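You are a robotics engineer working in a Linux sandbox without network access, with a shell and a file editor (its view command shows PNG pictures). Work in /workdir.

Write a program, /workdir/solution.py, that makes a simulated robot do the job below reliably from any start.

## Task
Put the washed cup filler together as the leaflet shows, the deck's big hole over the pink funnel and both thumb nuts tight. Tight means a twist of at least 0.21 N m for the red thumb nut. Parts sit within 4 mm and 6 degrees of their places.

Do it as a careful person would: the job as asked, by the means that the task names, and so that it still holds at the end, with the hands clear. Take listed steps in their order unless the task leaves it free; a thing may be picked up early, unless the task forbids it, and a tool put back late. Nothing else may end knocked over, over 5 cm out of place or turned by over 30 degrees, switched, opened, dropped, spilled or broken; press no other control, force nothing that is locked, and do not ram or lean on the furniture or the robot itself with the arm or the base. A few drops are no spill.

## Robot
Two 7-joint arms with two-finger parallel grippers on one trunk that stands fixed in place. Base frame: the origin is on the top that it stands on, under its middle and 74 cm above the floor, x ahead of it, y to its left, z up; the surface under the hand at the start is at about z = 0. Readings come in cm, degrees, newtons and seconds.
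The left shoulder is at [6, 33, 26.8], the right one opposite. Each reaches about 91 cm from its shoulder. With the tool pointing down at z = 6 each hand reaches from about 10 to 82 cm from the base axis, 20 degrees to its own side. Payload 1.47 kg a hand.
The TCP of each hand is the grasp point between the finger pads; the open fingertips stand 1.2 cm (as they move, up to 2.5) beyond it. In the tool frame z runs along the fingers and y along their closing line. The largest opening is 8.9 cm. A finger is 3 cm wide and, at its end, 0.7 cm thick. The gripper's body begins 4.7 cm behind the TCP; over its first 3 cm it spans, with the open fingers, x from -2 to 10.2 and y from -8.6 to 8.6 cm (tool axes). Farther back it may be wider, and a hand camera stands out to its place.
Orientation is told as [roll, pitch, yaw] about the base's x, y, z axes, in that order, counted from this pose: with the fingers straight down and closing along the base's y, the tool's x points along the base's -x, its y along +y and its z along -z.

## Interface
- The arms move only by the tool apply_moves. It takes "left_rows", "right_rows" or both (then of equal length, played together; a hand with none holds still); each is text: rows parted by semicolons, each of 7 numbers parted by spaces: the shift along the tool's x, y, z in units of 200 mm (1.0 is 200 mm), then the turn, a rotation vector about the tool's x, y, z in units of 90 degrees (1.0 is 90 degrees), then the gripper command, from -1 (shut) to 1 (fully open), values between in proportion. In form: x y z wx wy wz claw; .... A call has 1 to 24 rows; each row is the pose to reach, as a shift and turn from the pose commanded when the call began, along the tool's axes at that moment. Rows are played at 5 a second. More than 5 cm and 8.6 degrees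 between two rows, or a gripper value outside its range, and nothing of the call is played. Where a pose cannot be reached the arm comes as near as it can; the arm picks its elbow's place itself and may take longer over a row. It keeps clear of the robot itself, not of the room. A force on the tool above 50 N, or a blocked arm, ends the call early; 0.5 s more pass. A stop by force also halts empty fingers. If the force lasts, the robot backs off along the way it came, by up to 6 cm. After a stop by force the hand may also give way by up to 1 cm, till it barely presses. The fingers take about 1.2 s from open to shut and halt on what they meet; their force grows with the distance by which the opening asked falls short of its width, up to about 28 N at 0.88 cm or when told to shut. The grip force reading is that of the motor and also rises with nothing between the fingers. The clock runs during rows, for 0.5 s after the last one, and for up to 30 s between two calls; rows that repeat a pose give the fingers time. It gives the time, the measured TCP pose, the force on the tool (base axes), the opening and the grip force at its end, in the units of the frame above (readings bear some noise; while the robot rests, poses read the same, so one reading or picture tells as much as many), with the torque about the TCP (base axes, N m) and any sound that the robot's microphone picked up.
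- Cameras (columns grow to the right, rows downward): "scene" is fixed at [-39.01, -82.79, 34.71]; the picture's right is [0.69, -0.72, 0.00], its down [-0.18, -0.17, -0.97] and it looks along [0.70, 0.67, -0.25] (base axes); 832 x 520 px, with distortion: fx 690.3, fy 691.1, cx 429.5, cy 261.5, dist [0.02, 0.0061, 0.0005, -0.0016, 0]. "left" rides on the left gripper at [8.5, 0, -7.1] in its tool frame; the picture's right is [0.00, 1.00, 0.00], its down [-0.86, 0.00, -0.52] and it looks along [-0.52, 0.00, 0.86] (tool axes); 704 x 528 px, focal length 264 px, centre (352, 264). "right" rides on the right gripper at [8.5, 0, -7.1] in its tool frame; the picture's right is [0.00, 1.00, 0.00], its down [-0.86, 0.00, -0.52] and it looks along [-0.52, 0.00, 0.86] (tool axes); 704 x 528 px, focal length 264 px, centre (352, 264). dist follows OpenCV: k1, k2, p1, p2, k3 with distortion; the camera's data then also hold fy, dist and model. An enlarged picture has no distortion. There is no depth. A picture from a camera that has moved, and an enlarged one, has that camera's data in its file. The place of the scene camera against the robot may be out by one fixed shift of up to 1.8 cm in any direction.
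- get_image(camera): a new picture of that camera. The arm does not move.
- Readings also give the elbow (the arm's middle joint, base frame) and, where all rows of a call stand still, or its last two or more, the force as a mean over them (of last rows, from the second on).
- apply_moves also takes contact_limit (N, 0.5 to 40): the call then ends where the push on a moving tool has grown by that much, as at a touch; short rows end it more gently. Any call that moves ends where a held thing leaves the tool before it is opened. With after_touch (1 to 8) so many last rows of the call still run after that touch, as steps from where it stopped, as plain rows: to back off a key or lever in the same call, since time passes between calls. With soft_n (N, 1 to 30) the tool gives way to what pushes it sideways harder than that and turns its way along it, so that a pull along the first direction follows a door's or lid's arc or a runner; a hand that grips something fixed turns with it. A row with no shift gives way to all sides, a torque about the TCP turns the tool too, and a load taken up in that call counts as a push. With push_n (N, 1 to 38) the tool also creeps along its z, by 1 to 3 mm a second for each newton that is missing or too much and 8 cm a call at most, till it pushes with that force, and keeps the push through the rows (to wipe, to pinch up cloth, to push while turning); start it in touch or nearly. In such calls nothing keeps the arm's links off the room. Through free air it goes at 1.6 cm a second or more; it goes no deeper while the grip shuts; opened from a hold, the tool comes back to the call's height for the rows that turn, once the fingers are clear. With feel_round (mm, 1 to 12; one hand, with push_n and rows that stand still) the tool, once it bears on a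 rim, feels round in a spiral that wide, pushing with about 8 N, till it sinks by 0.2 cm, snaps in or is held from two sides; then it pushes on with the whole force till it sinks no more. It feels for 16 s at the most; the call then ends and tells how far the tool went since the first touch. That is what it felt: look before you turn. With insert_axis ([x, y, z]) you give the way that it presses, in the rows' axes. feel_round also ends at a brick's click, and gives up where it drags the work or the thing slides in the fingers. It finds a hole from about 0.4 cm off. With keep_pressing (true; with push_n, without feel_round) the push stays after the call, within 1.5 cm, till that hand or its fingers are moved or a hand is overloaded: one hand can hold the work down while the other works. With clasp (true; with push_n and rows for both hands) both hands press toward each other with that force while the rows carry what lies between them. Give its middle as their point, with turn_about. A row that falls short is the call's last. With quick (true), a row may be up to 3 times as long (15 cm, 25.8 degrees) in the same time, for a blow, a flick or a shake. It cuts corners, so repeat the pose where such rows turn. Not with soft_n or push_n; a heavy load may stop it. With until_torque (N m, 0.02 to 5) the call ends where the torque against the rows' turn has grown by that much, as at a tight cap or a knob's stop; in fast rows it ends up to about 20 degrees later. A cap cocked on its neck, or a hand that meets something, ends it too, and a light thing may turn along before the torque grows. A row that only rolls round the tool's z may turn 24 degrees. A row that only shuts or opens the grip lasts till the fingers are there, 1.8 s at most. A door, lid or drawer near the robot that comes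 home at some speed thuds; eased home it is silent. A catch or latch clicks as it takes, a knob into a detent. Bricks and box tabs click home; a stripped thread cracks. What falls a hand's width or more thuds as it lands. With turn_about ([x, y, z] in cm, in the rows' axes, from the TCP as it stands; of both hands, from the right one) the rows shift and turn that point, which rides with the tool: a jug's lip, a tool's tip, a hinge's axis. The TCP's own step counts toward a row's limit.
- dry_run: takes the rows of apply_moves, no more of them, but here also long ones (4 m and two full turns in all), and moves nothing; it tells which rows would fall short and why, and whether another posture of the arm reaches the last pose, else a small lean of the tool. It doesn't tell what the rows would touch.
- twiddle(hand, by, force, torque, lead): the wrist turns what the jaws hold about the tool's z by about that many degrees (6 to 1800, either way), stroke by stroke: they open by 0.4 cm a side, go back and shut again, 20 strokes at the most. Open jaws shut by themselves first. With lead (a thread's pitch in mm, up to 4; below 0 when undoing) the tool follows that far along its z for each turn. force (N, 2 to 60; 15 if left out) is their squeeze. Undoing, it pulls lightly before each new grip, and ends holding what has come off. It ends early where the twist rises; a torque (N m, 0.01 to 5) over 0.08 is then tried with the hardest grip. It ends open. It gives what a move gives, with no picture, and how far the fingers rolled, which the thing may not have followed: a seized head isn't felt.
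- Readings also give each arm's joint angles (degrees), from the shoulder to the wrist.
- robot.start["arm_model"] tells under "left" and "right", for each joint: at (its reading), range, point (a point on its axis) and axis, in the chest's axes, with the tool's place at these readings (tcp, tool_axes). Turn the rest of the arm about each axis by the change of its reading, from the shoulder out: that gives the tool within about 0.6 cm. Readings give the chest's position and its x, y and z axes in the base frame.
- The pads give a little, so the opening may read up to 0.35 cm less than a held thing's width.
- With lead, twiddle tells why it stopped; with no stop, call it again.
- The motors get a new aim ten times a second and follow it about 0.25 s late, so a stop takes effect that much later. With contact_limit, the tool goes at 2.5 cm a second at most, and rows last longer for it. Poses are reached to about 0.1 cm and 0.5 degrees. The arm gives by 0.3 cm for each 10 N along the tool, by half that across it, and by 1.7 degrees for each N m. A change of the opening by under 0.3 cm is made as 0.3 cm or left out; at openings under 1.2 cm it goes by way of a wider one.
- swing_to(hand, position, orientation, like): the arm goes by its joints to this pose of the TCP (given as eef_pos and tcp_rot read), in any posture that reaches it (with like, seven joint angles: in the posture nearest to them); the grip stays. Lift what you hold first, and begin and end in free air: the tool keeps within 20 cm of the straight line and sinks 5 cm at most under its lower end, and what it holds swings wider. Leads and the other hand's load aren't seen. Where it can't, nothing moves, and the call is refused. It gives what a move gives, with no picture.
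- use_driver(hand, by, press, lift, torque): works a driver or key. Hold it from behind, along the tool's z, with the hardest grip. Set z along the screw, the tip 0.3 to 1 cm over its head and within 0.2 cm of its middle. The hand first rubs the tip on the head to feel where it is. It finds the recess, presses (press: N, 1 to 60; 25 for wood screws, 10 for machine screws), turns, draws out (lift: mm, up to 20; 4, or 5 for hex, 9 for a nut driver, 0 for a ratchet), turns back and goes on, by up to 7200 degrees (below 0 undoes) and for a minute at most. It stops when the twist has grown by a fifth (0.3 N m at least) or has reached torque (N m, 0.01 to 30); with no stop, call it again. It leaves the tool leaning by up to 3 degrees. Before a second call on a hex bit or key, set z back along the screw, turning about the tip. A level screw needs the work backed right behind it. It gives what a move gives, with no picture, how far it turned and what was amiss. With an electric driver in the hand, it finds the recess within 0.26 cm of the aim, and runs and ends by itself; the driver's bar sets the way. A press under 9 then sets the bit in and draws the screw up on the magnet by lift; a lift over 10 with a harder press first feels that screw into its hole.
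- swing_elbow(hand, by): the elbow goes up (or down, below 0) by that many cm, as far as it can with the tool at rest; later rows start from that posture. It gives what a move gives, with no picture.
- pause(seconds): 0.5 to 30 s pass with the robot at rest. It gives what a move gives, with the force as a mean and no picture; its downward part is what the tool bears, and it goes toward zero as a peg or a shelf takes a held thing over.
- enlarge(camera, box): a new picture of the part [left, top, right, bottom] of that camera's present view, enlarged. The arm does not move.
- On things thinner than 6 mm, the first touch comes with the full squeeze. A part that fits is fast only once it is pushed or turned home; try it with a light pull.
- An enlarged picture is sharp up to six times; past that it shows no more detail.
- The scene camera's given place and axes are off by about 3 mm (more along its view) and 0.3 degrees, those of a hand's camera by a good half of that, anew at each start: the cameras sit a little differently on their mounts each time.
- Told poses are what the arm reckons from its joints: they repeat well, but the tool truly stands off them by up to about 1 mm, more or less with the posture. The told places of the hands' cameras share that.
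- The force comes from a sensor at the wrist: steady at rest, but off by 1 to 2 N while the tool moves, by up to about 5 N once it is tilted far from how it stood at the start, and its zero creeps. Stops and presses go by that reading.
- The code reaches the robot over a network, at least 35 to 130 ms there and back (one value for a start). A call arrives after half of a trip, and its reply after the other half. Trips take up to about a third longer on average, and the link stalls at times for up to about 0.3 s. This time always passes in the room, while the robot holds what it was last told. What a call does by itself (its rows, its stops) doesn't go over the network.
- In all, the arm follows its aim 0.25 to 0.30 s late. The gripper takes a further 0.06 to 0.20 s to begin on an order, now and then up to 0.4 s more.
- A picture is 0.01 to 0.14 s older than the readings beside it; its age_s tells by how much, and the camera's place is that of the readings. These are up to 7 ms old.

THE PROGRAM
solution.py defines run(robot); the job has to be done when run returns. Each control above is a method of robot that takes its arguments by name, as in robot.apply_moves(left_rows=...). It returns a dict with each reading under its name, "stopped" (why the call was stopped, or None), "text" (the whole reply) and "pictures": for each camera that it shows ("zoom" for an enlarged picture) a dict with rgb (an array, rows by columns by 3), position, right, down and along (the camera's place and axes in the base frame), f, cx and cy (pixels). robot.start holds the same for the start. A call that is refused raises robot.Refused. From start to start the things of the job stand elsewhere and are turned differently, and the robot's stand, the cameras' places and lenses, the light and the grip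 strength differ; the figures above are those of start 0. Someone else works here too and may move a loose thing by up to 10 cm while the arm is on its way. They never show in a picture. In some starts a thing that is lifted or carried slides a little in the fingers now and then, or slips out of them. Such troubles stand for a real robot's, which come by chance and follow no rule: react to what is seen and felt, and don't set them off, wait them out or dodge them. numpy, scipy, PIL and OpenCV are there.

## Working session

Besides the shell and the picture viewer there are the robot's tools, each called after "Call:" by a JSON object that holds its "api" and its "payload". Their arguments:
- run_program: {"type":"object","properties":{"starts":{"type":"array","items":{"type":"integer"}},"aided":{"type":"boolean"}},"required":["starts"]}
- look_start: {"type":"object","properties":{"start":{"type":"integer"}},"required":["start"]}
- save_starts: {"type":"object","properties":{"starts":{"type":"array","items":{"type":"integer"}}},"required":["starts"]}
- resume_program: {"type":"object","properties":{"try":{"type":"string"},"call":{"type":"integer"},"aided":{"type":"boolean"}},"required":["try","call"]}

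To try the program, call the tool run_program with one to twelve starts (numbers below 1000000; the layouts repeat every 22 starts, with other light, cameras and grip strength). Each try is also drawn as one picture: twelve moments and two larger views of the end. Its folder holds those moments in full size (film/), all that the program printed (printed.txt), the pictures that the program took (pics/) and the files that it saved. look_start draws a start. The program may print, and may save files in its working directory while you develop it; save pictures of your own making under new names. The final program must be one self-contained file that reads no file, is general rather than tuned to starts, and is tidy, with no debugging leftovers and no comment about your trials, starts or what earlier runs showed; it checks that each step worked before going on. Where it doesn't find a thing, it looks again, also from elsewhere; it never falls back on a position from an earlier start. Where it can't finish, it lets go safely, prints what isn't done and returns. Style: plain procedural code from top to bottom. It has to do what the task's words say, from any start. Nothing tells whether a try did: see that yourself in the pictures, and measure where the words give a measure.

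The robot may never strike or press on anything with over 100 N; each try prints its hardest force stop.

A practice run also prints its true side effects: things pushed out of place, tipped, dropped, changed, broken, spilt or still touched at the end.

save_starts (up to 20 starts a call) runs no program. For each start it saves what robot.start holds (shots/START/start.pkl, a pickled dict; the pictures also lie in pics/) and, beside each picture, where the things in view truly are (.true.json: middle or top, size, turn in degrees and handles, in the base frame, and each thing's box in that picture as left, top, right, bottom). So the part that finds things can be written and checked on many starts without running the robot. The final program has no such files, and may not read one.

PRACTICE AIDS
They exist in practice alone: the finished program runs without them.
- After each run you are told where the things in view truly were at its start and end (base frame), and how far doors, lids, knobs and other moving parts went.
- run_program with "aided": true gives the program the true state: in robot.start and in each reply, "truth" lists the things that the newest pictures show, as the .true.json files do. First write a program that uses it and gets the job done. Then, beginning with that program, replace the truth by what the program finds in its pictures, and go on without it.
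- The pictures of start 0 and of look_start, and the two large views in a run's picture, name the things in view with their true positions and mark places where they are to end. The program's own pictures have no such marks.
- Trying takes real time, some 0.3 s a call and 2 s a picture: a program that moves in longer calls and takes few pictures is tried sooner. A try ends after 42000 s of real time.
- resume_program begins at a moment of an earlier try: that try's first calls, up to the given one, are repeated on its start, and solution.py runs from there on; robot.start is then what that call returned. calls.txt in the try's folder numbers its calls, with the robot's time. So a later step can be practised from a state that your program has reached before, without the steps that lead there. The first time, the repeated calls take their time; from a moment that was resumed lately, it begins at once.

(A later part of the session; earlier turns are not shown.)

```bash
cd /workdir && cat src/00_head.py src/10_shapes.py src/20_edges.py
```

```text
"""Puts the cup filler together. Lengths are in cm, angles in degrees, poses are 4 x 4 matrices."""
import math

import cv2
import numpy as np
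from scipy.spatial.transform import Rotation

HANDS = ('left', 'right')
state = {}


class Trouble(Exception):
    """A step did not work as meant."""


# ---------------------------------------------------------------- poses

def shift(x, y, z):
    pose = np.eye(4)
    pose[:3, 3] = x, y, z
    return pose


def spin(x, y, z):
    """The turn by a rotation vector."""
    pose = np.eye(4)
    pose[:3, :3] = Rotation.from_rotvec([x, y, z], degrees=True).as_matrix()
    return pose


def standing(x, y, z, yaw=0.0):
    return shift(x, y, z) @ spin(0, 0, yaw)


def yaw_of(pose):
    return math.degrees(math.atan2(-pose[0, 1], pose[1, 1]))


def rotation_vector(pose):
    return Rotation.from_matrix(pose[:3, :3]).as_rotvec(degrees=True)


def wrapped(angle, period=360.0):
    return (angle + period / 2) % period - period / 2


def inverse(pose):
    return np.linalg.inv(pose)


def moved(pose, points):
    return points @ pose[:3, :3].T + pose[:3, 3]


def gap(a, b):
    """The distance and the angle between two poses."""
    return np.linalg.norm(a[:3, 3] - b[:3, 3]), np.linalg.norm(rotation_vector(inverse(a) @ b))


def between(a, b, share):
    pose = a @ spin(*rotation_vector(inverse(a) @ b) * share)
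    pose[:3, 3] = a[:3, 3] + (b[:3, 3] - a[:3, 3]) * share
    return pose


DOWN = spin(0, 180, 0)


# ---------------------------------------------------------------- the parts

def profile(*corners):
    """Radius against height, from the bottom up."""
    corners = np.array(corners, float)
    corners[:, 1] += np.arange(len(corners)) * 1e-6
    return corners


def round_piece(x, y, *corners):
    return x, y, profile(*corners)


def on_circle(radius, count):
    return [(radius * math.cos(a), radius * math.sin(a)) for a in np.arange(count) * 2 * np.pi / count]


def shape(solids=(), holes=(), slabs=(), spacing=0.25):
    return dict(solids=list(solids), holes=list(holes), slabs=list(slabs), spacing=spacing)


RING, RODS = (-5.2, 0.0), [(0.0, 0.0), (10.4, 0.0)]
PINS, CUPS = on_circle(6.2, 3), on_circle(5.2, 6)
PLATE = np.array([(-8.8, -8.5), (12.0, -8.5), (12.0, 8.5), (-8.8, 8.5)])
BRIDGE = np.array([(-6.6, -1.3), (-1.8, -2.8), (1.8, -2.8), (6.6, -1.3),
                   (6.6, 1.3), (1.8, 2.8), (-1.8, 2.8), (-6.6, 1.3)])

SHAPES = {
    'frame': shape(
        [round_piece(*rod, (0.6, 1), (0.6, 17.47), (0.29, 17.5), (0.29, 19.63)) for rod in RODS]
        + [round_piece(*pin, (0.39, 1), (0.39, 2.6), (0.21, 2.8)) for pin in PINS]
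        + [round_piece(*RING, (2.56, 8.85), (2.56, 9.4))],
        [round_piece(*RING, (1.78, 8.85), (1.87, 9.4))],
        [(PLATE, profile((0, 0), (0.14, 1)))], spacing=0.4),
    'funnel': shape(
        [round_piece(0, 0, (1.65, 0), (1.65, 2.4), (2.2, 2.4), (2.7, 3.6), (2.7, 5.2))],
        [round_piece(0, 0, (1.51, 0), (1.51, 2.58), (2.49, 3.6), (2.49, 5.2))], spacing=0.35),
    'leg': shape([round_piece(0, 0, (0.9, 0), (0.9, 11.45), (0.4, 11.45), (0.4, 11.8), (0.22, 12))], spacing=0.2),
    'deck': shape(
        [round_piece(0, 0, (7.9, 0), (7.9, 0.6), (0.97, 0.6), (0.97, 2.5), (0.88, 2.6))],
        [round_piece(0, 0, (0.65, 0), (0.65, 2.6)), round_piece(*RING, (1.89, 0), (1.97, 0.6))]
        + [round_piece(*pin, (0.5, 0), (0.58, 0.6)) for pin in PINS], spacing=0.4),
    'cup wheel': shape(
        [round_piece(0, 0, (7.9, 0), (7.9, 0.8), (1.5, 0.8), (1.5, 2.02), (1.4, 2.12))],
        [round_piece(0, 0, (1.03, 0), (1.03, 2.12))]
        + [round_piece(*cup, (1.97, 0), (1.97, 0.68), (2.06, 0.8)) for cup in CUPS], spacing=0.5),
    'tube': shape(
        [round_piece(0, 0, (1.78, 0), (1.9, 0.17), (1.9, 0.75), (2.15, 0.75), (2.15, 2.15), (1.9, 2.15),
                     (1.9, 2.73), (1.78, 2.9))],
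        [round_piece(0, 0, (1.64, 0), (1.64, 2.9))], spacing=0.35),
    'cover wheel': shape(
        [round_piece(0, 0, (7.9, 0), (7.9, 0.8), (1.4, 0.8), (1.4, 1.9), (1.3, 2))],
        [round_piece(0, 0, (0.66, 0), (0.66, 2))]
        + [round_piece(*cup, (2.05, 0), (2.02, 0.65), (2.16, 0.8)) for cup in CUPS], spacing=0.5),
    'bridge': shape(
        holes=[round_piece(0, 0, (2.03, 0), (2.1, 1))] + [round_piece(x, 0, (0.365, 0), (0.44, 1)) for x in (-5.2, 5.2)],
        slabs=[(BRIDGE, profile((0, 0), (0, 1)))]),
    'nut': shape([round_piece(0, 0, (1.38, 0), (1.38, 1.46))], [round_piece(0, 0, (0.33, 0), (0.42, 1.46))],
                 spacing=0.15),
    'hopper': shape(
        [round_piece(0, 0, (1.95, 0), (1.95, 2.2), (2.57, 2.2), (2.57, 5.25), (5.3, 8.22), (5.3, 9.8))],
        [round_piece(0, 0, (1.77, 0), (1.77, 4.85), (5.08, 8.25), (5.08, 9.8))], spacing=0.5),
}


# ---------------------------------------------------------------- a part's edges, as a camera sees them

def inside(shape, points, slack=0.012):
    """Which points, given in the shape's own frame, lie within its material."""
    x, y, z = points[..., 0], points[..., 1], points[..., 2]
    filled = np.zeros(x.shape, bool)
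    for cx, cy, outline in shape['solids']:
        radius = np.interp(z, outline[:, 1], outline[:, 0], left=0, right=0)
        filled |= np.hypot(x - cx, y - cy) < radius - slack
    for corners, outline in shape['slabs']:
        inset = np.interp(z, outline[:, 1], outline[:, 0], left=np.inf, right=np.inf)
        within = np.ones(x.shape, bool)
        for a, b in zip(corners, np.roll(corners, -1, 0)):
            along = (b - a) / np.linalg.norm(b - a)
            within &= along[0] * (y - a[1]) - along[1] * (x - a[0]) > inset + slack
        filled |= within
    for cx, cy, outline in shape['holes']:
        radius = np.interp(z, outline[:, 1], outline[:, 0], left=-1, right=-1)
        filled &= np.hypot(x - cx, y - cy) > radius + slack
    return filled


def segment(a, b, spacing):
    """Points along a straight edge, each with the edge's direction."""
    a, b = np.array(a, float), np.array(b, float)
    length = np.linalg.norm(b - a)
    count = max(3, int(length / spacing))
    share = ((np.arange(count) + 0.5) / count)[:, None]
    return np.hstack([a + (b - a) * share, np.tile((b - a) / length, (count, 1))])


def circle(cx, cy, z, radius, spacing):
    """Points round a level circle, each with the edge's direction."""
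    angle = np.linspace(0, 2 * np.pi, max(14, int(2 * np.pi * radius / spacing)), endpoint=False)
    cos, sin = np.cos(angle), np.sin(angle)
    return np.stack([cx + radius * cos, cy + radius * sin, z + 0 * cos, -sin, cos, 0 * cos], 1)


def all_edges(shape, eye):
    """Every rim of the shape, and the flanks of its round pieces as seen from the eye."""
    spacing = shape['spacing']
    edges = []
    for cx, cy, outline in shape['solids'] + shape['holes']:
        edges += [circle(cx, cy, z, radius, spacing) for radius, z in outline]
    for cx, cy, outline in shape['solids']:
        away = math.hypot(eye[0] - cx, eye[1] - cy)
        toward = math.atan2(eye[1] - cy, eye[0] - cx)
        for (r0, z0), (r1, z1) in zip(outline[:-1], outline[1:]):
            at_eye = r0 + (r1 - r0) * (eye[2] - z0) / (z1 - z0)
            if z1 - z0 > 1.0 and abs(at_eye) < 0.9 * away:
                for side in (-1, 1):
                    a = toward + side * math.acos(at_eye / away)
                    edges.append(segment([cx + r0 * math.cos(a), cy + r0 * math.sin(a), z0],
                                         [cx + r1 * math.cos(a), cy + r1 * math.sin(a), z1], spacing))
    for corners, outline in shape['slabs']:
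        for inset, z in outline:
            rim = corners - inset * np.sign(corners)
            edges += [segment([*a, z], [*b, z], spacing) for a, b in zip(rim, np.roll(rim, -1, 0))]
    return np.vstack(edges)


def crossing(box, points, eye):
    """From which share of the way to the eye, and up to which, each point's ray runs within the box."""
    with np.errstate(divide='ignore', invalid='ignore'):
        shares = (box[:, None] - points) / (eye - points)
    return np.maximum(np.nanmax(shares.min(0), 1), 0), np.minimum(np.nanmin(shares.max(0), 1), 1)


def hidden(part, points, eye):
    """Which points the part hides from the eye."""
    back = inverse(part['pose'])
    points, eye = moved(back, points), moved(back, eye)
    first, last = crossing(BOUNDS[part['kind']], points, eye)
    hit = last > first
    if hit.any():
        ray = eye - points[hit]
        length = np.linalg.norm(ray, axis=1)
        steps = np.concatenate([[0.04, 0.08, 0.15, 0.25], np.arange(0.4, ((last - first)[hit] * length).max(), 0.35)])
        shares = first[hit, None] + steps / length[:, None]
        hit[hit] = inside(SHAPES[part['kind']], points[hit, None] + ray[:, None] * shares[..., None]).any(1)
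    return hit


def bounds(shape):
    points = all_edges(shape, [0, 0, 0])[:, :3]
    return np.array([points.min(0), points.max(0)])


BOUNDS = {kind: bounds(SHAPES[kind]) for kind in SHAPES}


def fingertip(width):
    """How far the fingertips stand beyond the TCP at that opening."""
    return math.sqrt(5.5 ** 2 - (width / 2 - 0.9) ** 2) - 3.0


def gripper_boxes(width):
    """The gripper at that opening, as boxes in the tool's frame. The last is the camera."""
    tip, half = fingertip(width), width / 2
    boxes = []
    for low, high, out in ((1.2, 0, 0.75), (4, 1.2, 1.5), (5.2, 4, 2.6), (6.4, 5.2, 3.8), (9, 6.4, 5)):
        out = min(half + out, 8.6)
        boxes += [[(-1.5, half, tip - low), (1.5, out, tip - high)], [(-1.5, -out, tip - low), (1.5, -half, tip - high)]]
    boxes += [[(-2, -5.2, -16), (3.6, 5.2, -4.8)], [(-5.7, -3, -12), (-2, 3, -7.7)], [(3.6, -2, -14), (8, 2, -10)],
              [(7.3, -2.5, -12), (10.2, 2.5, -5.5)]]
    return np.array(boxes, float)


def project(view, points):
    """Pixels and depths of points in the base frame."""
    local = (points - view['camera'][:3, 3]) @ view['camera'][:3, :3]
    depth = np.maximum(local[..., 2], 0.1)
    return view['centre'] + view['f'] * local[..., :2] / depth[..., None], depth


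def in_sight(view, points):
    """Which points lie in the picture and are not behind the gripper."""
    pixels = project(view, points)[0]
    seen = ((pixels > 3) & (pixels < np.array(view['rgb'].shape[1::-1]) - 3)).all(1)
    back = inverse(view['tool'])
    for box in gripper_boxes(view['width'])[:-1]:
        first, last = crossing(box, moved(back, points), moved(back, view['camera'][:3, 3]))
        seen &= last < first + 0.02
    return seen


def seen_edges(view, part, others=()):
    """The part's edge points, in its own frame, that the view should show."""
    eye = view['camera'][:3, 3]
    edges = all_edges(SHAPES[part['kind']], moved(inverse(part['pose']), eye))
    edges = edges[in_sight(view, moved(part['pose'], edges[:, :3]))]
    for thing in [part, *others]:
        edges = edges[~hidden(thing, moved(part['pose'], edges[:, :3]), eye)]
    return edges
```

```bash
cd /workdir && cat src/25_motion.py src/30_vision.py
```

```text
# ---------------------------------------------------------------- moving the arms

SIDE = {'left': 1, 'right': -1}
SAFE_HEIGHT = 22.0
FULL_OPENING = 8.89


def command(name, **arguments):
    reply = getattr(state['robot'], name)(**arguments)
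    if 'left_eef_pos' in reply:
        state['readings'] = reply
    return reply


def reading(hand, name):
    return state['readings'][hand + '_' + name]


def tool_pose(hand):
    pose = shift(*reading(hand, 'eef_pos'))
    pose[:3, :3] = Rotation.from_euler('xyz', reading(hand, 'tcp_rot'), degrees=True).as_matrix()
    return pose @ DOWN


def bearing(hand, pose):
    """The pose's distance and direction from the shoulder, and how far the wrist is wound there."""
    dx, dy = pose[:2, 3] - state['shoulder'][hand]
    direction = math.degrees(math.atan2(dy, dx))
    return math.hypot(dx, dy), direction, SIDE[hand] * (yaw_of(pose) - direction) % 360


def present_winding(hand):
    by_joint = reading(hand, 'joint angles')[6] + 180
    return by_joint + wrapped(bearing(hand, state['aim'][hand])[2] - by_joint)


def about_shoulder(hand, distance, direction, height, winding):
    """The upright tool pose with that bearing."""
    return standing(*state['shoulder'][hand], height, direction) @ standing(distance, 0, 0, SIDE[hand] * winding) @ DOWN


def line(start, end, step=4.0):
    distance, angle = gap(start, end)
    count = max(1, math.ceil(distance / step), math.ceil(angle / 7.5))
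    return [between(start, end, (k + 1) / count) for k in range(count)]


def arc(hand, start, end, winding):
    """The way round the shoulder from start to end, which never winds the wrist past its stops."""
    first = np.array([*bearing(hand, start)[:2], start[2, 3], winding])
    distance, direction, end_winding = bearing(hand, end)
    last = np.array([distance, direction, end[2, 3], end_winding])
    leans = [inverse(about_shoulder(hand, *place)) @ pose for place, pose in ((first, start), (last, end))]
    count = 1
    while True:
        shares = np.arange(count + 1) / count
        poses = [about_shoulder(hand, *(first + (last - first) * s)) @ between(*leans, s) for s in shares]
        excess = (np.array([gap(a, b) for a, b in zip(poses, poses[1:])]) / [4.0, 7.8]).max()
        if excess <= 1:
            return poses[1:]
        count = math.ceil(count * excess)


def drawn_back(pose, height):
    """The tool pose, drawn back along the fingers until it is at least that high."""
    return pose @ shift(0, 0, min(0, (height - pose[2, 3]) / pose[2, 2]))


def route(hand, start, end, winding, height):
    """The three stretches from start to end: up to the height, across and down."""
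    up, over = drawn_back(start, height), drawn_back(end, height)
    winding += wrapped(bearing(hand, up)[2] - winding)
    return [line(start, up), arc(hand, up, over, winding), line(over, end)]


def rows_for(hand, poses):
    back = inverse(state['aim'][hand])
    claw = np.clip(2 * state['opening'][hand] / FULL_OPENING - 1, -1, 1)
    rows = [[*(back @ pose)[:3, 3] / 20, *rotation_vector(back @ pose) / 90, claw] for pose in poses]
    return {hand + '_rows': '; '.join(' '.join('%.6f' % value for value in row) for row in rows)}


def play(hand, poses, **options):
    """Passes through the poses. Returns why the robot stopped early, if it did."""
    for first in range(0, len(poses), 24):
        some = poses[first:first + 24]
        stopped = command('apply_moves', **rows_for(hand, some), **options)['stopped']
        state['aim'][hand] = tool_pose(hand) if stopped else some[-1]
        if stopped:
            note('   stopped:', stopped, reading(hand, 'force'))  #D
            return stopped
    return None


def reckon(hand):
    """In free air, draws the reckoned aim toward the measured pose."""
    distance, angle = gap(state['aim'][hand], tool_pose(hand))
    if distance > 0.2 or angle > 0.6: note('   reckon', round(distance, 2), round(angle, 2))  #D
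    state['aim'][hand] = between(state['aim'][hand], tool_pose(hand), 1 if distance > 0.2 or angle > 0.6 else 0.35)
    return distance < 1.0 and angle < 4.0


def follow(hand, poses):
    """Passes through poses in free air."""
    stopped = play(hand, poses)
    if stopped or not reckon(hand):
        raise Trouble('the %s arm did not get where it was sent (%s)' % (hand, stopped or 'out of reach'))


def move(hand, goal, step=4.0):
    follow(hand, line(state['aim'][hand], goal, step))


def travel(hand, goal, height=SAFE_HEIGHT + 2.5):
    follow(hand, sum(route(hand, state['aim'][hand], goal, present_winding(hand), height), []))


def feel(hand, goal, step, limit):
    """Moves straight toward the goal until something is touched. Returns why it stopped early, if it did."""
    return play(hand, line(state['aim'][hand], goal, step), contact_limit=limit)


def in_reach(hand, goals):
    """Whether the arm can travel to each of the goals in turn; each comes with the height for the way there."""
    poses, winding = [state['aim'][hand]], present_winding(hand)
    for goal, height in goals:
        up, across, down = route(hand, poses[-1], goal, winding, height)
        poses += [up[-1], *across[::-1][::len(across) // 5 + 1][::-1], down[-1]]
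        winding = bearing(hand, across[-1])[2]
    try:
        text = command('dry_run', **rows_for(hand, poses[1:]))['text']
    except state['robot'].Refused as refusal:
        note('   dry run refused', refusal)  #D
        return False
    if 'every row is in reach' not in text: note('   dry run:', [np.round(bearing(hand, g)) for g, h in goals], len(poses) - 1, text[:200])  #D
    return 'every row is in reach' in text


def set_opening(hand, width):
    state['opening'][hand] = width
    return play(hand, [state['aim'][hand]])


def park(hand):
    if not state['parked'][hand]:
        travel(hand, about_shoulder(hand, 30, SIDE[hand] * 45, 38, np.clip(present_winding(hand), 60, 300)), 30)
        state['parked'][hand] = True


def clear_way_for(hand):
    park(HANDS[1 - HANDS.index(hand)])
    state['parked'][hand] = False


# ---------------------------------------------------------------- pictures, and fitting parts to them

WIDTH, HEIGHT, DIRECTIONS = 704, 528, 12
GREY = (0, 180, 0, 0.27)
COLOURS = {  # hue, its tolerance, least and most saturation
    'frame': GREY, 'deck': GREY, 'cup wheel': GREY, 'bridge': GREY, 'hopper': (0, 180, 0, 0.4),
    'funnel': (-18, 12, 0.45, 1), 'leg': (224, 16, 0.25, 1), 'tube': (20, 10, 0.62, 1),
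    'cover wheel': (128, 38, 0.14, 1), 'nut': (2, 9, 0.42, 1), 'table': (30, 9, 0.25, 0.64)}


def camera_pose(picture):
    pose = shift(*picture['position'])
    pose[:3, :3] = np.stack([picture['right'], picture['down'], picture['along']], 1)
    return pose


def make_view(hand, picture, width):
    told = camera_pose(picture)
    soft = cv2.GaussianBlur(np.sqrt(picture['rgb'].astype(np.float32)) * 16, (0, 0), 1.1)
    return dict(rgb=picture['rgb'], f=picture['f'], centre=np.array([picture['cx'], picture['cy']]), width=width,
                told=told, camera=told @ state['camera error'][hand], tool=told @ inverse(state['mount'][hand]),
                slopes=(cv2.Sobel(soft, -1, 1, 0) / 8, cv2.Sobel(soft, -1, 0, 1) / 8))


def look(hand, points=None):
    """The hand camera's whole picture, or that part of it which holds the points, enlarged."""
    box = [0, 0, WIDTH, HEIGHT]
    if points is not None:
        whole = dict(camera=tool_pose(hand) @ state['mount'][hand], f=state['f'][hand], centre=np.array(box[2:]) / 2)
        pixels = np.clip(project(whole, points)[0], 0, box[2:])
        low, high = pixels.min(0), pixels.max(0)
        size = np.array(box[2:]) * np.clip(((high - low + 16) / box[2:]).max(), 1 / 6, 1)
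        corner = np.clip((low + high - size) / 2, 0, box[2:] - size)
        box = [int(value) for value in (*corner, *(corner + size))]
    picture = command('enlarge', camera=hand, box=box)['pictures']['zoom']
    return make_view(hand, picture, reading(hand, 'grip_width'))


def look_at(hand, part, margin=0.8):
    points = moved(part['pose'], all_edges(SHAPES[part['kind']], [0, 0, 0])[:, :3])
    return look(hand, np.vstack([points + step for step in np.vstack([np.eye(3), -np.eye(3)]) * margin]))


def pixel_values(image, pixels, *layer):
    columns = np.clip(pixels[..., 0].astype(int), 0, image.shape[-1] - 1)
    rows = np.clip(pixels[..., 1].astype(int), 0, image.shape[-2] - 1)
    return image[(*layer, rows, columns)]


def colour_mask(view, kind):
    if 'hsv' not in view:
        view['hsv'] = cv2.cvtColor(cv2.GaussianBlur(view['rgb'].astype(np.float32) / 255, (0, 0), 1), cv2.COLOR_RGB2HSV)
    hue, tolerance, least, most = COLOURS[kind]
    saturation = view['hsv'][..., 1]
    return (abs(wrapped(view['hsv'][..., 0] - hue)) <= tolerance) & (saturation >= least) & (saturation <= most)


def edge_distances(view):
    """For each direction, the distance of every pixel from the nearest edge that runs across it."""
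    if 'distances' not in view:
        strongest = (view['slopes'][0] ** 2 + view['slopes'][1] ** 2).argmax(2)[..., None]
        dx, dy = (np.take_along_axis(slope, strongest, 2)[..., 0] for slope in view['slopes'])
        edges = cv2.Canny((dx * 50).astype(np.int16), (dy * 50).astype(np.int16), 90, 170, L2gradient=True) > 0
        direction = np.arctan2(dy, dx) / np.pi * DIRECTIONS
        view['distances'] = np.stack([
            cv2.distanceTransform(np.uint8(~edges | (abs(wrapped(direction - k, DIRECTIONS)) > 1.2)), cv2.DIST_L2, 3)
            for k in range(DIRECTIONS)])
        view['distances'][:, [0, -1]] = view['distances'][:, :, [0, -1]] = 1e3
    return view['distances']


def placed_many(poses, points):
    return points @ poses[:, :3, :3].transpose(0, 2, 1) + poses[:, None, :3, 3]


def nearness(view, edges, poses, slack):
    """For each pose, how closely the edges then lie on edges of the picture, from 0 to 1."""
    scores = []
    for some in np.array_split(poses, len(poses) // 2000 + 1):
        pixels, depth = project(view, placed_many(some, edges[:, :3]))
        along = project(view, placed_many(some, edges[:, :3] + 0.05 * edges[:, 3:]))[0] - pixels
        across = np.rint(np.arctan2(along[..., 0], -along[..., 1]) / np.pi * DIRECTIONS).astype(int) % DIRECTIONS
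        distance = pixel_values(edge_distances(view), pixels, across)
        scores.append(np.maximum(0, 1 - distance / (1.5 + slack * view['f'] / depth)).mean(1))
    return np.concatenate(scores)


def twisted(axes, twists):
    """The motions, in the base frame, by shifts along the axes and turns about them."""
    twists = np.atleast_2d(twists)
    motions = np.tile(np.eye(4), (len(twists), 1, 1))
    motions[:, :3, :3] = Rotation.from_rotvec(twists[:, 3:], degrees=True).as_matrix()
    motions[:, :3, 3] = twists[:, :3]
    return axes @ motions @ inverse(axes)


def thinned(points, count):
    return points[np.linspace(0, len(points) - 1, min(count, len(points))).astype(int)]


def group_edges(view, parts, others):
    """The edges, in the base frame, that the view should show of the parts."""
    edges = []
    for part in parts:
        own = seen_edges(view, part, [thing for thing in [*parts, *others] if thing is not part])
        edges.append(np.hstack([moved(part['pose'], own[:, :3]), own[:, 3:] @ part['pose'][:3, :3].T]))
    return np.vstack(edges)


def displaced(motion, parts):
    return [dict(part, pose=motion @ part['pose']) for part in parts]


def rough_fit(view, parts, axes, spread, others=()):
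    """The motion of the parts, within that spread along and about the axes, that suits the view best."""
    edges = thinned(group_edges(view, parts, others), 160)
    motion = np.eye(4)
    if len(edges) > 10:
        chance = np.random.default_rng(0)
        for scale in (1, 0.45, 0.2):
            twists = chance.uniform(-1, 1, (1200, 6)) * spread * scale
            twists[0] = 0
            motions = twisted(axes, twists) @ motion
            motion = motions[nearness(view, edges, motions, 0.1 + 0.3 * scale * max(spread[:3])).argmax()]
    return motion


def edge_planes(view, edges, pose, reach):
    """Seeks each edge point's edge in the picture, within that reach.

    Returns which were found, the normals of the planes through the camera and the found edges, and cm a pixel.
    """
    pixels, depth = project(view, moved(pose, edges[:, :3]))
    along = project(view, moved(pose, edges[:, :3] + 0.01 * edges[:, 3:]))[0] - pixels
    along /= np.linalg.norm(along, axis=1)[:, None] + 1e-12
    across = along[:, ::-1] * [1, -1]
    grain = depth / view['f']
    limit = np.maximum(reach / grain, 1.5)[:, None]
    steps = np.linspace(-1, 1, 2 * int(min(limit.max() * 3, 80)) + 3) * (limit + 0.4)
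    x, y = ((pixels[:, k, None] + across[:, k, None] * steps - 0.5).astype(np.float32) for k in (0, 1))
    dx, dy = (cv2.remap(slope, x, y, cv2.INTER_CUBIC) for slope in view['slopes'])
    rise, skew = (np.linalg.norm(dx * way[:, None, :1] + dy * way[:, None, 1:], axis=2) for way in (across, along))
    peaks = (rise > np.roll(rise, 1, 1)) & (rise >= np.roll(rise, -1, 1)) & (rise > 2.2 * skew) & (rise > 2)
    peaks[:, [0, -1]] = False
    best = (peaks * rise / (rise + 4) * np.exp(-1.4 * (steps / limit) ** 2)).argmax(1)
    spots = pixels + across * steps[np.arange(len(best)), best][:, None]
    rays = np.c_[(spots - view['centre']) / view['f'], np.ones(len(spots))]
    normals = np.cross(rays, np.c_[along, np.zeros(len(along))]) @ view['camera'][:3, :3].T
    return peaks.any(1), normals / (np.linalg.norm(normals, axis=1)[:, None] + 1e-12), grain


def leverage(axes, points, normals):
    """How far a shift along, or a turn about, each of the axes moves each point along its normal."""
    local, normals = moved(inverse(axes), points), normals @ axes[:3, :3]
    return np.hstack([normals, np.radians(np.cross(local, normals))])


def misses(view, edges, pose, reach):
    """The edge points that were found, their normals, their distances from the found edges, and their weights."""
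    found, normals, grain = edge_planes(view, edges, pose, reach)
    points, normals = moved(pose, edges[found, :3]), normals[found]
    distances = ((points - view['camera'][:3, 3]) * normals).sum(1)
    blur = np.hypot(0.04, 1.5 * grain[found])
    return points, normals, distances, 1 / (blur ** 2 * (1 + (distances / np.maximum(reach / 2.5, grain[found])) ** 2))


def fine_fit(views, parts, axes, spread, others=(), reaches=(0.4, 0.25, 0.15, 0.08)):
    """The motion that lays the parts' edges on those of the pictures, and the share of edges then found."""
    sights = [(view, thinned(group_edges(view, parts, others), 700)) for view in views]
    sights = [(view, edges) for view, edges in sights if len(edges) > 10]
    motion = np.eye(4)
    if not sights:
        return motion, 0.0
    stiffness, twist = 1 / (np.square(spread) + 1e-10), np.zeros(6)
    for reach in np.repeat(reaches, 2):
        found = [misses(view, edges, motion, reach) for view, edges in sights]
        points, normals, distances, weights = map(np.concatenate, zip(*found))
        lever = leverage(axes, points, normals)
        twist = twist - np.linalg.solve(lever.T @ (lever * weights[:, None]) + np.diag(stiffness),
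                                        lever.T @ (weights * distances) + stiffness * twist)
        motion = twisted(axes, twist)[0]
    return motion, np.concatenate([edge_planes(view, edges, motion, 0.06)[0] for view, edges in sights]).mean()


def fit(views, parts, axes, spread, others=()):
    """A rough fit in the first view, then a fine one in all."""
    rough = rough_fit(views[0], parts, axes, spread, others)
    fine, score = fine_fit(views, displaced(rough, parts), axes, spread, others)
    show(views, displaced(fine @ rough, parts), others, score)  #D
    return fine @ rough, score
```

```bash
cd /workdir && cat src/35_search.py src/50_plan.py
```

```text
# ---------------------------------------------------------------- finding loose parts

COUNTS = {'frame': 1, 'cup wheel': 1, 'cover wheel': 1, 'deck': 1, 'funnel': 1, 'leg': 3, 'tube': 6, 'nut': 2,
          'hopper': 1, 'bridge': 1}
PERIODS = {'frame': 360, 'deck': 360, 'cup wheel': 60, 'cover wheel': 60, 'bridge': 180}
RACK = 1.2
GOOD_FIT = 0.6
WORK_AREA = (0, -90, 72, 50)
TABLE_CELLS = np.mgrid[-10:90, -100:70, 0:1].transpose(1, 2, 3, 0)[:, :, 0].astype(float)
LOOKOUTS = [  # hand, distance from the shoulder, direction outward, winding of the wrist
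    ('right', 40, 0, 170), ('left', 40, -25, 170), ('left', 28, -30, 45), ('right', 28, 0, 45),
    ('right', 36, 45, 120), ('right', 42, -35, 100), ('left', 36, 10, 120), ('left', 44, -50, 240)]


def skin(kind):
    """Points spread through the part's material."""
    points = np.random.default_rng(0).uniform(*BOUNDS[kind], (3000, 3))
    return points[inside(SHAPES[kind], points, 0.06)][:40]


SKINS = {kind: skin(kind) for kind in SHAPES}


def colour_share(view, kind, poses):
    return pixel_values(colour_mask(view, kind), project(view, placed_many(poses, SKINS[kind]))[0]).mean(1)


def rests(kind):
    """The ways in which the part may stand on the table, each with the turn after which it looks the same."""
    return [(shift(0, 0, RACK if kind == 'leg' else 0), PERIODS.get(kind, 0))]


def candidates(view, kind, area):
    """Poses within the area (x and y from, x and y to) at which the view may show such a part, likeliest first."""
    step = np.clip(np.ptp(BOUNDS[kind][:, 0]) / 20, 0.3, 0.9)
    grid = np.mgrid[area[0]:area[2]:step, area[1]:area[3]:step, 0:1].reshape(3, -1).T
    grid = grid[in_sight(view, grid + [0, 0, 1])]
    found = []
    for rest, period in rests(kind):
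        eye = np.array([0, 0.1, 60])
        edges = all_edges(SHAPES[kind], moved(inverse(rest), eye))
        edges = thinned(edges[~hidden(dict(kind=kind, pose=rest), moved(rest, edges[:, :3]), eye)], 90)
        turns = np.array([spin(0, 0, yaw) @ rest for yaw in np.arange(0, period or 1, 8 if period > 60 else 7.5)])
        poses = np.tile(rest, (len(grid), 1, 1))
        poses[:, :3, 3] += grid
        places = grid[colour_share(view, kind, poses) > (0.35 if period > 60 else 0.45)]
        if len(places):
            poses = np.tile(turns, (len(places), 1, 1))
            poses[:, :3, 3] += np.repeat(places, len(turns), 0)
            shares = colour_share(view, kind, poses)
            poses, shares = poses[shares > 0.45], shares[shares > 0.45]
            scores = nearness(view, edges, poses, step) * np.sqrt(shares)
            for _ in range(COUNTS[kind] + 3):
                if len(scores) and scores.max() > 0.2:
                    found.append((scores.max(), poses[scores.argmax()]))
                    apart = np.linalg.norm(poses[:, :2, 3] - found[-1][1][:2, 3], axis=1) > BOUNDS[kind][1, 1] * 1.2
                    poses, scores = poses[apart], scores[apart]
    found = [(score, pose) for score, pose in found if in_sight(view, moved(pose, SKINS[kind])).mean() > 0.8]
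    return sorted(found, key=lambda entry: -entry[0])


def other_parts(*these):
    return [part for part in state['parts'] if not any(part is this for this in these)]


def examine(hand, part, others, spread=0.8):
    """Looks closely at a part that stands on the table. Returns it as found, and how well that fits."""
    turn = 8 if part['kind'] in PERIODS else 0
    motion, score = fit([look_at(hand, part, spread)], [part], shift(*part['pose'][:3, 3]),
                        [spread, spread, 0.02, 0, 0, turn], others)
    return dict(part, pose=motion @ part['pose']), score


def overlap(a, b):
    middles = [moved(part['pose'], BOUNDS[part['kind']].mean(0)) for part in (a, b)]
    return math.dist(middles[0][:2], middles[1][:2]) < max(BOUNDS[part['kind']][1, 1] for part in (a, b))


def missing(kind):
    return COUNTS[kind] - sum(part['kind'] == kind for part in state['parts'])


def search(hand, view, kinds, area):
    """Adds to the known parts those of these kinds that are missing and that the view shows within the area."""
    for kind in kinds:
        for likelihood, pose in candidates(view, kind, area) if missing(kind) else []:
            part = dict(kind=kind, pose=pose, seated=kind == 'frame')
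            if missing(kind) and not any(overlap(part, known) for known in state['parts']):
                part, score = examine(hand, part, state['parts'])
                note('  ', kind, np.round(part['pose'][:2, 3], 1), 'likely %.2f fit %.2f' % (likelihood, score))  #D
                if score > GOOD_FIT and not any(overlap(part, known) for known in state['parts']):
                    state['parts'].append(part)


def note_bare_table(view):
    cells = TABLE_CELLS.reshape(-1, 3)
    bare = in_sight(view, cells) & pixel_values(colour_mask(view, 'table'), project(view, cells)[0])
    state['bare'] |= bare.reshape(state['bare'].shape)


def survey():
    """Looks over the table from one place after another until all parts are known."""
    for count, (hand, distance, direction, winding) in enumerate(LOOKOUTS):
        if count >= 2 and not any(map(missing, COUNTS)):
            break
        clear_way_for(hand)
        state['opening'][hand] = FULL_OPENING
        travel(hand, about_shoulder(hand, distance, SIDE[hand] * direction, 42, winding), 30)
        view = look(hand)
        note_bare_table(view)
        search(hand, view, COUNTS, WORK_AREA)
    for part in state['parts']:
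        size = BOUNDS[part['kind']]
        middle = moved(part['pose'], size.mean(0))
        state['bare'] |= np.linalg.norm(TABLE_CELLS[..., :2] - middle[:2], axis=2) < size[1, 0] + 2 + size[1, 2] / 3


def the(kind):
    return next(part for part in state['parts'] if part['kind'] == kind)


def assembly():
    return [part for part in state['parts'] if part['seated']]


def calibrate(hand):
    """Finds how the hand's camera really sits, from views of the frame taken from several sides."""
    frame, views = the('frame'), []
    middle = frame['pose'] @ shift(2, 0, 29)
    for winding, aside in ((60, 11), (125, -11), (190, 0)):
        facing = about_shoulder(hand, *bearing(hand, middle)[:2], 29, winding)
        distance, direction, _ = bearing(hand, facing @ shift(6, SIDE[hand] * aside, 0))
        travel(hand, about_shoulder(hand, np.clip(distance, 22, 60), direction, 29, winding))
        views.append(look_at(hand, frame, 1.0))
        if len(views) == 1:
            frame['pose'] = rough_fit(views[0], [frame], frame['pose'], [0.8, 0.8, 0, 0, 0, 2], other_parts(frame)) @ frame['pose']
    sights = [(view, seen_edges(view, frame, other_parts(frame))) for view in views]
    stiffness, unknown = 1 / np.square([0.3, 0.3, 0.3, 0.4, 0.4, 0.4, 2, 2, 1e-4, 1e-4, 1e-4, 4]), np.zeros(12)
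    for reach in np.repeat((0.7, 0.45, 0.3, 0.15, 0.08), 3):
        error, pose = twisted(np.eye(4), unknown[:6])[0], frame['pose'] @ twisted(np.eye(4), unknown[6:])[0]
        normal, right = np.diag(stiffness), stiffness * unknown
        for view, edges in sights:
            view['camera'] = view['told'] @ error
            points, normals, distances, weights = misses(view, edges, pose, reach)
            lever = np.hstack([-leverage(view['camera'], points, normals), leverage(pose, points, normals)])
            normal, right = normal + lever.T @ (lever * weights[:, None]), right + lever.T @ (weights * distances)
        unknown = unknown - np.linalg.solve(normal, right)
    score = min(edge_planes(view, edges, pose, 0.06)[0].mean() for view, edges in sights if len(edges))
    note('calibrated', hand, np.round(unknown[:6], 2), np.round(pose[:2, 3], 2), round(yaw_of(pose), 2), 'score %.2f' % score)  #D
    show(views, [dict(frame, pose=pose)], other_parts(frame), score)  #D
    state['camera error'][hand] = error
    motion = pose @ inverse(frame['pose'])
    for part in assembly():
        part['pose'] = motion @ part['pose']
    state['calibrated'][hand] = True


# ---------------------------------------------------------------- choosing how to hold a part

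GRIPS = {  # width, opening on the way there, height of the fingertips on the part, distance from its axis
    'funnel': (5.4, 7.2, 3.5, 0), 'leg': (1.8, 3.4, 9.2, 0), 'deck': (1.94, 4.0, 0.85, 0),
    'cup wheel': (3.0, 4.8, 1.02, 0), 'tube': (4.3, 5.8, 1.2, 0), 'cover wheel': (2.8, 4.6, 1.02, 0),
    'bridge': (5.6, 7.4, 0.2, 0), 'nut': (2.8, 4.4, 0.25, 0), 'hopper': (0.4, 2.4, 8.45, 5.15)}
LOOSENING = 0.7
DROPS = {'tube': 0.5}
HOVER = 7.0


def grasp_pose(kind, yaw, lean):
    """The tool's pose in the part's frame."""
    width, _, height, outward = GRIPS[kind]
    pads = standing(0, 0, height + 0.5 + 1.4 * abs(math.sin(math.radians(lean))), yaw) @ shift(0, outward, 0)
    return pads @ spin(0, lean, 0) @ DOWN @ shift(0, 0, 0.5 - fingertip(width))


def obstacle_points(part):
    """Points on all other parts and on the robot's own feet."""
    points = [moved(thing['pose'], OUTLINES[thing['kind']]) for thing in other_parts(part)]
    for x, y in state['shoulder'].values():
        points += [circle(x, y, z, radius, 1.5)[:, :3] for z, radius in ((1.5, 7), (8, 5), (14, 5), (20, 5))]
    return np.vstack(points + [circle(0, 0, 10.5, 7.5, 1.5)[:, :3]])


OUTLINES = {kind: thinned(all_edges(SHAPES[kind], [0, 0, 0])[:, :3], 600 if kind == 'frame' else 150) for kind in SHAPES}


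def pose_cost(hand, pose, width, obstacles):
    """How awkward it is to bring the gripper, at that opening, down to the pose."""
    distance, _, winding = bearing(hand, pose)
    leaning_in = -np.dot(pose[:2, 2], pose[:2, 3] - state['shoulder'][hand]) / distance
    reach = distance + 24 * leaning_in
    if not (25 < winding < 335 and 16.5 < reach < 71):
        return np.inf
    boxes = gripper_boxes(width)
    local = moved(inverse(pose), obstacles)
    local = local[(abs(local[:, :2]) < 14).all(1) & (local[:, 2] < 7)][:, None]
    outside = np.maximum(0, np.maximum(boxes[:, 0] * [1, 1, 100] - [0, 0, 500] - local, local - boxes[:, 1]))
    corners = moved(pose, np.vstack([boxes[4:, 1], boxes[4:, 1] * [1, -1, 1]]))
    clearance = min(np.linalg.norm(outside, axis=2).min(initial=9), corners[:, 2].min() - 1)
    cells = np.clip(np.rint(corners[:, :2] - TABLE_CELLS[0, 0, :2]).astype(int), 0, np.array(state['bare'].shape) - 1)
    unknown = ~state['bare'][tuple(cells.T)] & (corners[:, 2] < 20)
    return (30 * (clearance < 0.05) + 4 * max(0, 1.5 - clearance) ** 2 + 0.3 * max(0, 3.5 - clearance)
            + 0.3 * unknown.sum() + (max(0, abs(winding - 180) - 110) / 35) ** 2
            + (max(0, reach - 52) / 10) ** 2 + (max(0, 23 - reach) / 3) ** 2)


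def carrying_height(kind, grasp):
    return SAFE_HEIGHT + grasp[2, 3]


def grasp_options(part, seat, leans):
    """Hand, grasp and turned seat of each way to take the part to its seat, handiest first."""
    kind = part['kind']
    width, opening, _, _ = GRIPS[kind]
    obstacles, options = obstacle_points(part), []
    yaws = np.arange(0, 360, 180 if kind == 'bridge' else 10)
    for hand in HANDS:
        for lean in leans:
            grasps = [grasp_pose(kind, yaw, lean) for yaw in yaws]
            taking = [pose_cost(hand, part['pose'] @ grasp, opening, obstacles) for grasp in grasps]
            if min(taking) < np.inf:
                ends = [shift(0, 0, DROPS.get(kind, 0)) @ seat @ grasp for grasp in grasps]
                putting = np.array([pose_cost(hand, end, width + LOOSENING, obstacles) for end in ends])
                windings = np.array([bearing(hand, end)[2] for end in ends])
                for yaw, grasp, cost in zip(yaws, grasps, taking):
                    winding = bearing(hand, part['pose'] @ grasp)[2]
                    costs = (cost + putting + abs(lean) / 10 + 0.5 * state['parked'][hand]
                             + (abs(winding - present_winding(hand)) + 2 * abs(windings - winding)) / 400)
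                    costs[(yaws - yaw) % PERIODS.get(kind, 10) != 0] = np.inf
                    options.append((costs.min(), hand, grasp, seat @ spin(0, 0, yaws[costs.argmin()] - yaw)))
    return sorted([option for option in options if option[0] < 30], key=lambda option: option[0])


def choose_grasp(part, seat):
    options = grasp_options(part, seat, [0])
    if not options or options[0][0] > 4:
        options = grasp_options(part, seat, [0, -10, 10, -18, 18, -26, 26])
    for cost, hand, grasp, turned_seat in options[:40]:
        clear_way_for(hand)
        if not state['calibrated'][hand]:
            calibrate(hand)
        height = carrying_height(part['kind'], grasp)
        if in_reach(hand, [(part['pose'] @ grasp, SAFE_HEIGHT + 2.5), (turned_seat @ grasp, height)]):
            note('grasp', hand, 'cost %.1f' % cost, 'lean %.0f' % rotation_vector(inverse(DOWN) @ spin(0, 0, -yaw_of(grasp)) @ grasp)[1], 'pick', np.round(bearing(hand, part['pose'] @ grasp)), 'put', np.round(bearing(hand, turned_seat @ grasp)), 'yaw', round(yaw_of(turned_seat @ grasp)))  #D
            return hand, grasp, turned_seat
    raise Trouble('no way was found to take the %s to its place' % part['kind'])
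```

```bash
cd /workdir && cat src/60_job.py tmp/dev.py tmp/off.py tmp/load.py tmp/mont.py
```

```text
# ---------------------------------------------------------------- taking a part and putting it in its place

STEPS = [  # the part, the part that its place is measured from, its place there, and the height at which it engages
    ('funnel', 'frame', standing(*RING, 7.0), 2.4),
    *[('leg', 'frame', standing(*pin, 1.0), 1.8) for pin in PINS],
    ('deck', 'frame', standing(0, 0, 12.45), 7.25),
    ('cup wheel', 'frame', standing(0, 0, 13.05), 6.65),
    *[('tube', 'cup wheel', standing(*cup, 0.05), 0.75) for cup in CUPS],
    ('cover wheel', 'cup wheel', standing(0, 0, 2.2), 4.45),
    ('bridge', 'frame', standing(5.2, 0, 17.5), 2.2),
    *[('nut', 'frame', standing(*rod, 18.5), 1.2) for rod in RODS],
    ('hopper', 'bridge', standing(0, 0, -1.2), 2.2)]


def forget(part):
    state['parts'] = other_parts(part)


def take(part, hand, grasp):
    """Takes the part up. Returns its pose in the tool's frame."""
    kind = part['kind']
    width, opening, _, _ = GRIPS[kind]
    state['opening'][hand] = opening
    travel(hand, part['pose'] @ grasp @ shift(0, 0, -HOVER))
    found, score = examine(hand, part, other_parts(part), 1.0)
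    note('   before grasp', np.round(found['pose'][:3, 3], 2), 'moved', np.round(gap(found['pose'], part['pose']), 2), 'fit %.2f' % score)  #D
    if score < GOOD_FIT:
        forget(part)
        x, y = part['pose'][:2, 3]
        search(hand, look(hand), [kind], (x - 15, y - 15, x + 15, y + 15))
        raise Trouble('the %s was no longer where it had been seen' % kind)
    part['pose'] = found['pose']
    goal = part['pose'] @ grasp
    move(hand, goal @ shift(0, 0, -4.5))
    if feel(hand, goal, 0.5, 6):
        move(hand, goal @ shift(0, 0, -HOVER))
        raise Trouble('the hand touched something on its way to the %s' % kind)
    set_opening(hand, 0)
    note('   width', reading(hand, 'grip_width'), reading(hand, 'grip_force'), reading(hand, 'force'))  #D
    if abs(reading(hand, 'grip_width') - width) > 0.5:
        set_opening(hand, opening)
        move(hand, goal @ shift(0, 0, -HOVER))
        raise Trouble('the fingers missed the %s' % kind)
    move(hand, shift(0, 0, 3) @ goal, 0.6)
    note('   lifted', reading(hand, 'grip_width'), reading(hand, 'force'))  #D
    return inverse(grasp)


def pose_in_hand(hand, part, held, views):
    """Measures how the part lies in the fingers."""
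    tool = views[0]['tool']
    part['pose'] = tool @ held
    pads = tool @ shift(0, 0, fingertip(views[0]['width']) - 0.7)
    turn = 6 if part['kind'] in PERIODS else 1
    motion, score = fit(views, [part], pads, [0.6, 0.15, 0.6, 1, 6, turn], other_parts(part))
    d = inverse(pads) @ motion @ pads; note('   in hand', np.round(d[:3, 3], 2), np.round(rotation_vector(d), 1), 'fit %.2f' % score)  #D
    if score < GOOD_FIT:
        raise Trouble('the %s is not in the fingers as it was taken' % part['kind'])
    part['pose'] = motion @ part['pose']
    return inverse(tool) @ part['pose']


def locate_assembly(hand, loose):
    """Measures anew where the frame stands, with all that is on it."""
    frame = the('frame')
    view = look_at(hand, frame, 1.0)
    motion, score = fit([view], assembly(), frame['pose'], [0.6, 0.6, 0.02, 0, 0, 2], loose)
    note('   assembly', np.round((motion @ frame['pose'])[:3, 3], 2), round(yaw_of(motion @ frame['pose']), 2), 'fit %.2f' % score)  #D
    for part in assembly():
        part['pose'] = motion @ part['pose']
    return view


def put(part, hand, held, base, place, entry):
    kind = part['kind']
    width = GRIPS[kind][0]
    height = carrying_height(kind, inverse(held))
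    over = base['pose'] @ place @ inverse(held)
    over[2, 3] = height
    wide = BOUNDS[kind][1, 1] > 5
    if wide:
        sides = [shift(0, 0, 2) @ over @ shift(0, side * 17, 0) for side in (-1, 1)]
        travel(hand, min(sides, key=lambda pose: abs(bearing(hand, pose)[0] - 40) + 100 * (abs(bearing(hand, pose)[2] - 180) > 160)), height)
    else:
        travel(hand, over, height)
    part['pose'] = tool_pose(hand) @ held
    held = pose_in_hand(hand, part, held, [look_at(hand, part)])
    locate_assembly(hand, [part])
    seat = base['pose'] @ place
    if wide:
        move(hand, shift(0, 0, SAFE_HEIGHT - seat[2, 3]) @ seat @ inverse(held))
    move(hand, shift(0, 0, entry + 1.0) @ seat @ inverse(held), 2)
    part['pose'] = tool_pose(hand) @ held
    view = look_at(hand, part, 0.8 if wide else 2.0)
    held = pose_in_hand(hand, part, held, [view])
    if not wide:
        motion, score = fine_fit([view], assembly(), seat, [0.1, 0.1, 0.02, 0, 0, 0], [part], (0.2, 0.12, 0.08))
        note('   local', np.round(motion[:3, 3], 2), 'fit %.2f' % score)  #D
        show([view], displaced(motion, assembly()), [part], score)  #D
        seat = motion @ seat
    goal = seat @ inverse(held)
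    move(hand, shift(0, 0, entry + 0.5) @ goal, 0.5)
    feel(hand, shift(0, 0, DROPS.get(kind, -0.2)) @ goal, 0.2, 6)
    left = (inverse(seat) @ tool_pose(hand) @ held)[:3, 3]
    note('   inserted, left', np.round(left, 2), reading(hand, 'force'), reading(hand, 'wrist_torque'))  #D
    if kind == 'nut':
        for _ in range(3):
            reply = command('twiddle', hand=hand, by=1800, force=15, torque=0.3, lead=1.0)
            note(reply['text'][:600].replace('\n', ' | '))  #D
            note([k for k in reply if not k.startswith(('left', 'right'))], reply['stopped'], tool_pose(hand)[:3, 3])  #D
            state['aim'][hand] = tool_pose(hand)
            if reply['stopped']: break
    set_opening(hand, width + LOOSENING)
    note('   released', reading(hand, 'force'))  #D
    move(hand, state['aim'][hand] @ shift(0, 0, -3), 1)
    move(hand, drawn_back(state['aim'][hand] @ shift(0, 0, -4), SAFE_HEIGHT + 2.5))
    part['pose'] = seat
    motion, score = fit([look_at(hand, part)], [part], seat, [0.4, 0.4, 0.6, 3, 3, 5 if kind in PERIODS else 0], other_parts(part))
    d = inverse(seat) @ motion @ seat; note('   check', np.round(d[:3, 3], 2), np.round(rotation_vector(d), 1), 'fit %.2f' % score)  #D
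    part['pose'] = seat @ standing(d[0, 3], d[1, 3], 0, yaw_of(d))
    part['seated'] = True


def do_step(kind, base_kind, place, entry):
    for attempt in range(3):
        try:
            if missing(kind):
                survey()
            part = next(part for part in state['parts'] if part['kind'] == kind and not part['seated'])
            base = the(base_kind)
            note('==', kind, round(state['readings']['time']))  #D
            hand, grasp, seat = choose_grasp(part, base['pose'] @ place)
            turned_place = place @ spin(0, 0, round((yaw_of(seat) - yaw_of(base['pose'] @ place)) / 10) * 10)
            held = take(part, hand, grasp)
        except Trouble as trouble:
            note('TROUBLE', trouble)  #D
            continue
        put(part, hand, held, base, turned_place, entry)
        return
    raise Trouble('gave up')


def begin(robot):
    start = robot.start
    state.update({'robot': robot, 'readings': start, 'parts': [], 'bare': np.zeros(TABLE_CELLS.shape[:2], bool)})
    for name in ('aim', 'opening', 'shoulder', 'mount', 'f', 'camera error', 'calibrated', 'parked'):
        state[name] = {}
    for hand in HANDS:
        state['aim'][hand] = tool_pose(hand)
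        state['opening'][hand] = FULL_OPENING
        state['shoulder'][hand] = np.array(start['arm_model'][hand]['point'][0][:2])
        state['mount'][hand] = inverse(tool_pose(hand)) @ camera_pose(start['pictures'][hand])
        state['f'][hand] = start['pictures'][hand]['f']
        state['camera error'][hand] = np.eye(4)
        state['calibrated'][hand] = state['parked'][hand] = False


def run(robot):
    begin(robot)
    try:
        survey()
        for step in STEPS[:LAST]:
            do_step(*step)
    except Trouble as trouble:
        print('Not done:', trouble)
        note(state['readings']['text'][-300:]); command('pause', seconds=3); note(state['readings']['text'][-300:]); look('left'); look('right')  #D


# ---- development only
import time as _time
LAST = 99
_log = open('log.txt', 'w')
_shown = [0]
def note(*words):
    print(*words, file=_log, flush=True)
def show(views, parts, others, score):
    for view in views:
        im = np.ascontiguousarray(view['rgb'][..., ::-1])
        e = group_edges(view, parts, others)
        if len(e) > 10:
            ok = edge_planes(view, e, np.eye(4), 0.06)[0]
            for u, k in zip(project(view, e[:, :3])[0] - .5, ok):
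                cv2.circle(im, (int(u[0] * 8), int(u[1] * 8)), 8, (0, 255, 255) if k else (255, 0, 255), -1, cv2.LINE_AA, 3)
        cv2.putText(im, '%d %s %.2f' % (_shown[0], parts[0]['kind'], score), (5, 20), 0, .7, (255, 255, 0), 2)
        cv2.imwrite('v%03d.jpg' % _shown[0], im)
        _log.write('[v%d]' % _shown[0]); _shown[0] += 1
np.set_printoptions(suppress=True, linewidth=200)
import sys,time,pickle; sys.path.insert(0,'/workdir/tmp')
for f in ('00_head','10_shapes','20_edges','30_vision','35_search'): exec(open(f'/workdir/src/{f}.py').read())
from load import *
np.set_printoptions(precision=2,suppress=True,linewidth=200)
NAMES={'filler frame':'frame','filler funnel':'funnel','filler leg':'leg','filler deck':'deck','cup wheel':'cup wheel','portion tube':'tube','cover wheel':'cover wheel','hopper bridge':'bridge','filler hopper':'hopper','red thumb nut':'nut'}
def true_pose(t):
    k=NAMES[t['name']]; p=standing(*t['centre'][:2],t['foot_top_z'][0],t['yaw']+90)
    return k,(p@shift(-1.6,0,0) if k=='frame' else p)
def truths(s):
    T={}
    for q in (s%22,s%22+22,s%22+44):
        for f in glob.glob(f'/workdir/shots/{q}/pics/*.true.json'):
            for t in json.load(open(f))['things']: T[(t['name'],tuple(t['centre']))]=t
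    return [true_pose(t) for t in T.values()]
M=shift(8.55,0,-7.05); M[:3,:3]=np.array([[0,1,0],[-.8557,0,-.5175],[-.5175,0,.8557]]).T
state.update({'camera error':{h:np.eye(4) for h in HANDS},'mount':{h:M for h in HANDS}})
def draw(view,parts,others=(),col=(0,255,255)):
    im=np.ascontiguousarray(view['rgb'][...,::-1])
    for p in parts:
        e=seen_edges(view,p,[o for o in others if o is not p])
        for u in project(view,moved(p['pose'],e[:,:3]))[0]-.5: cv2.circle(im,(int(u[0]*8),int(u[1]*8)),6,col,-1,cv2.LINE_AA,3)
    return im
import json,glob,cv2,numpy as np
def pic(f):
    d=json.load(open(f[:-4]+'.json')); d={k:(np.array(v) if isinstance(v,list) else v) for k,v in d.items()}
    d['rgb']=cv2.imread(f)[...,::-1].copy(); return d
def stitched(run):
    F=sorted(glob.glob(f'/workdir/runs/{run}/pics/*_zoom.png')); out=[]
    for i in range(0,len(F)-3,4):
        P=[pic(f) for f in F[i:i+4]]
        out.append(dict(P[0],rgb=np.vstack([np.hstack([P[0]['rgb'],P[1]['rgb']]),np.hstack([P[2]['rgb'],P[3]['rgb']])])))
    return out
import sys, cv2, numpy as np
def mont(files,out,cols,scale=1.0):
    ims=[cv2.imread(f) for f in files]
    h=max(i.shape[0] for i in ims); w=max(i.shape[1] for i in ims)
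    rows=(len(ims)+cols-1)//cols
    M=np.zeros((rows*h,cols*w,3),np.uint8)
    for k,i in enumerate(ims):
        M[(k//cols)*h:(k//cols)*h+i.shape[0],(k%cols)*w:(k%cols)*w+i.shape[1]]=i
    if scale!=1: M=cv2.resize(M,None,fx=scale,fy=scale,interpolation=cv2.INTER_AREA)
    cv2.imwrite(out,M)
if __name__=='__main__':
    mont(sys.argv[4:],sys.argv[1],int(sys.argv[2]),float(sys.argv[3]))
```

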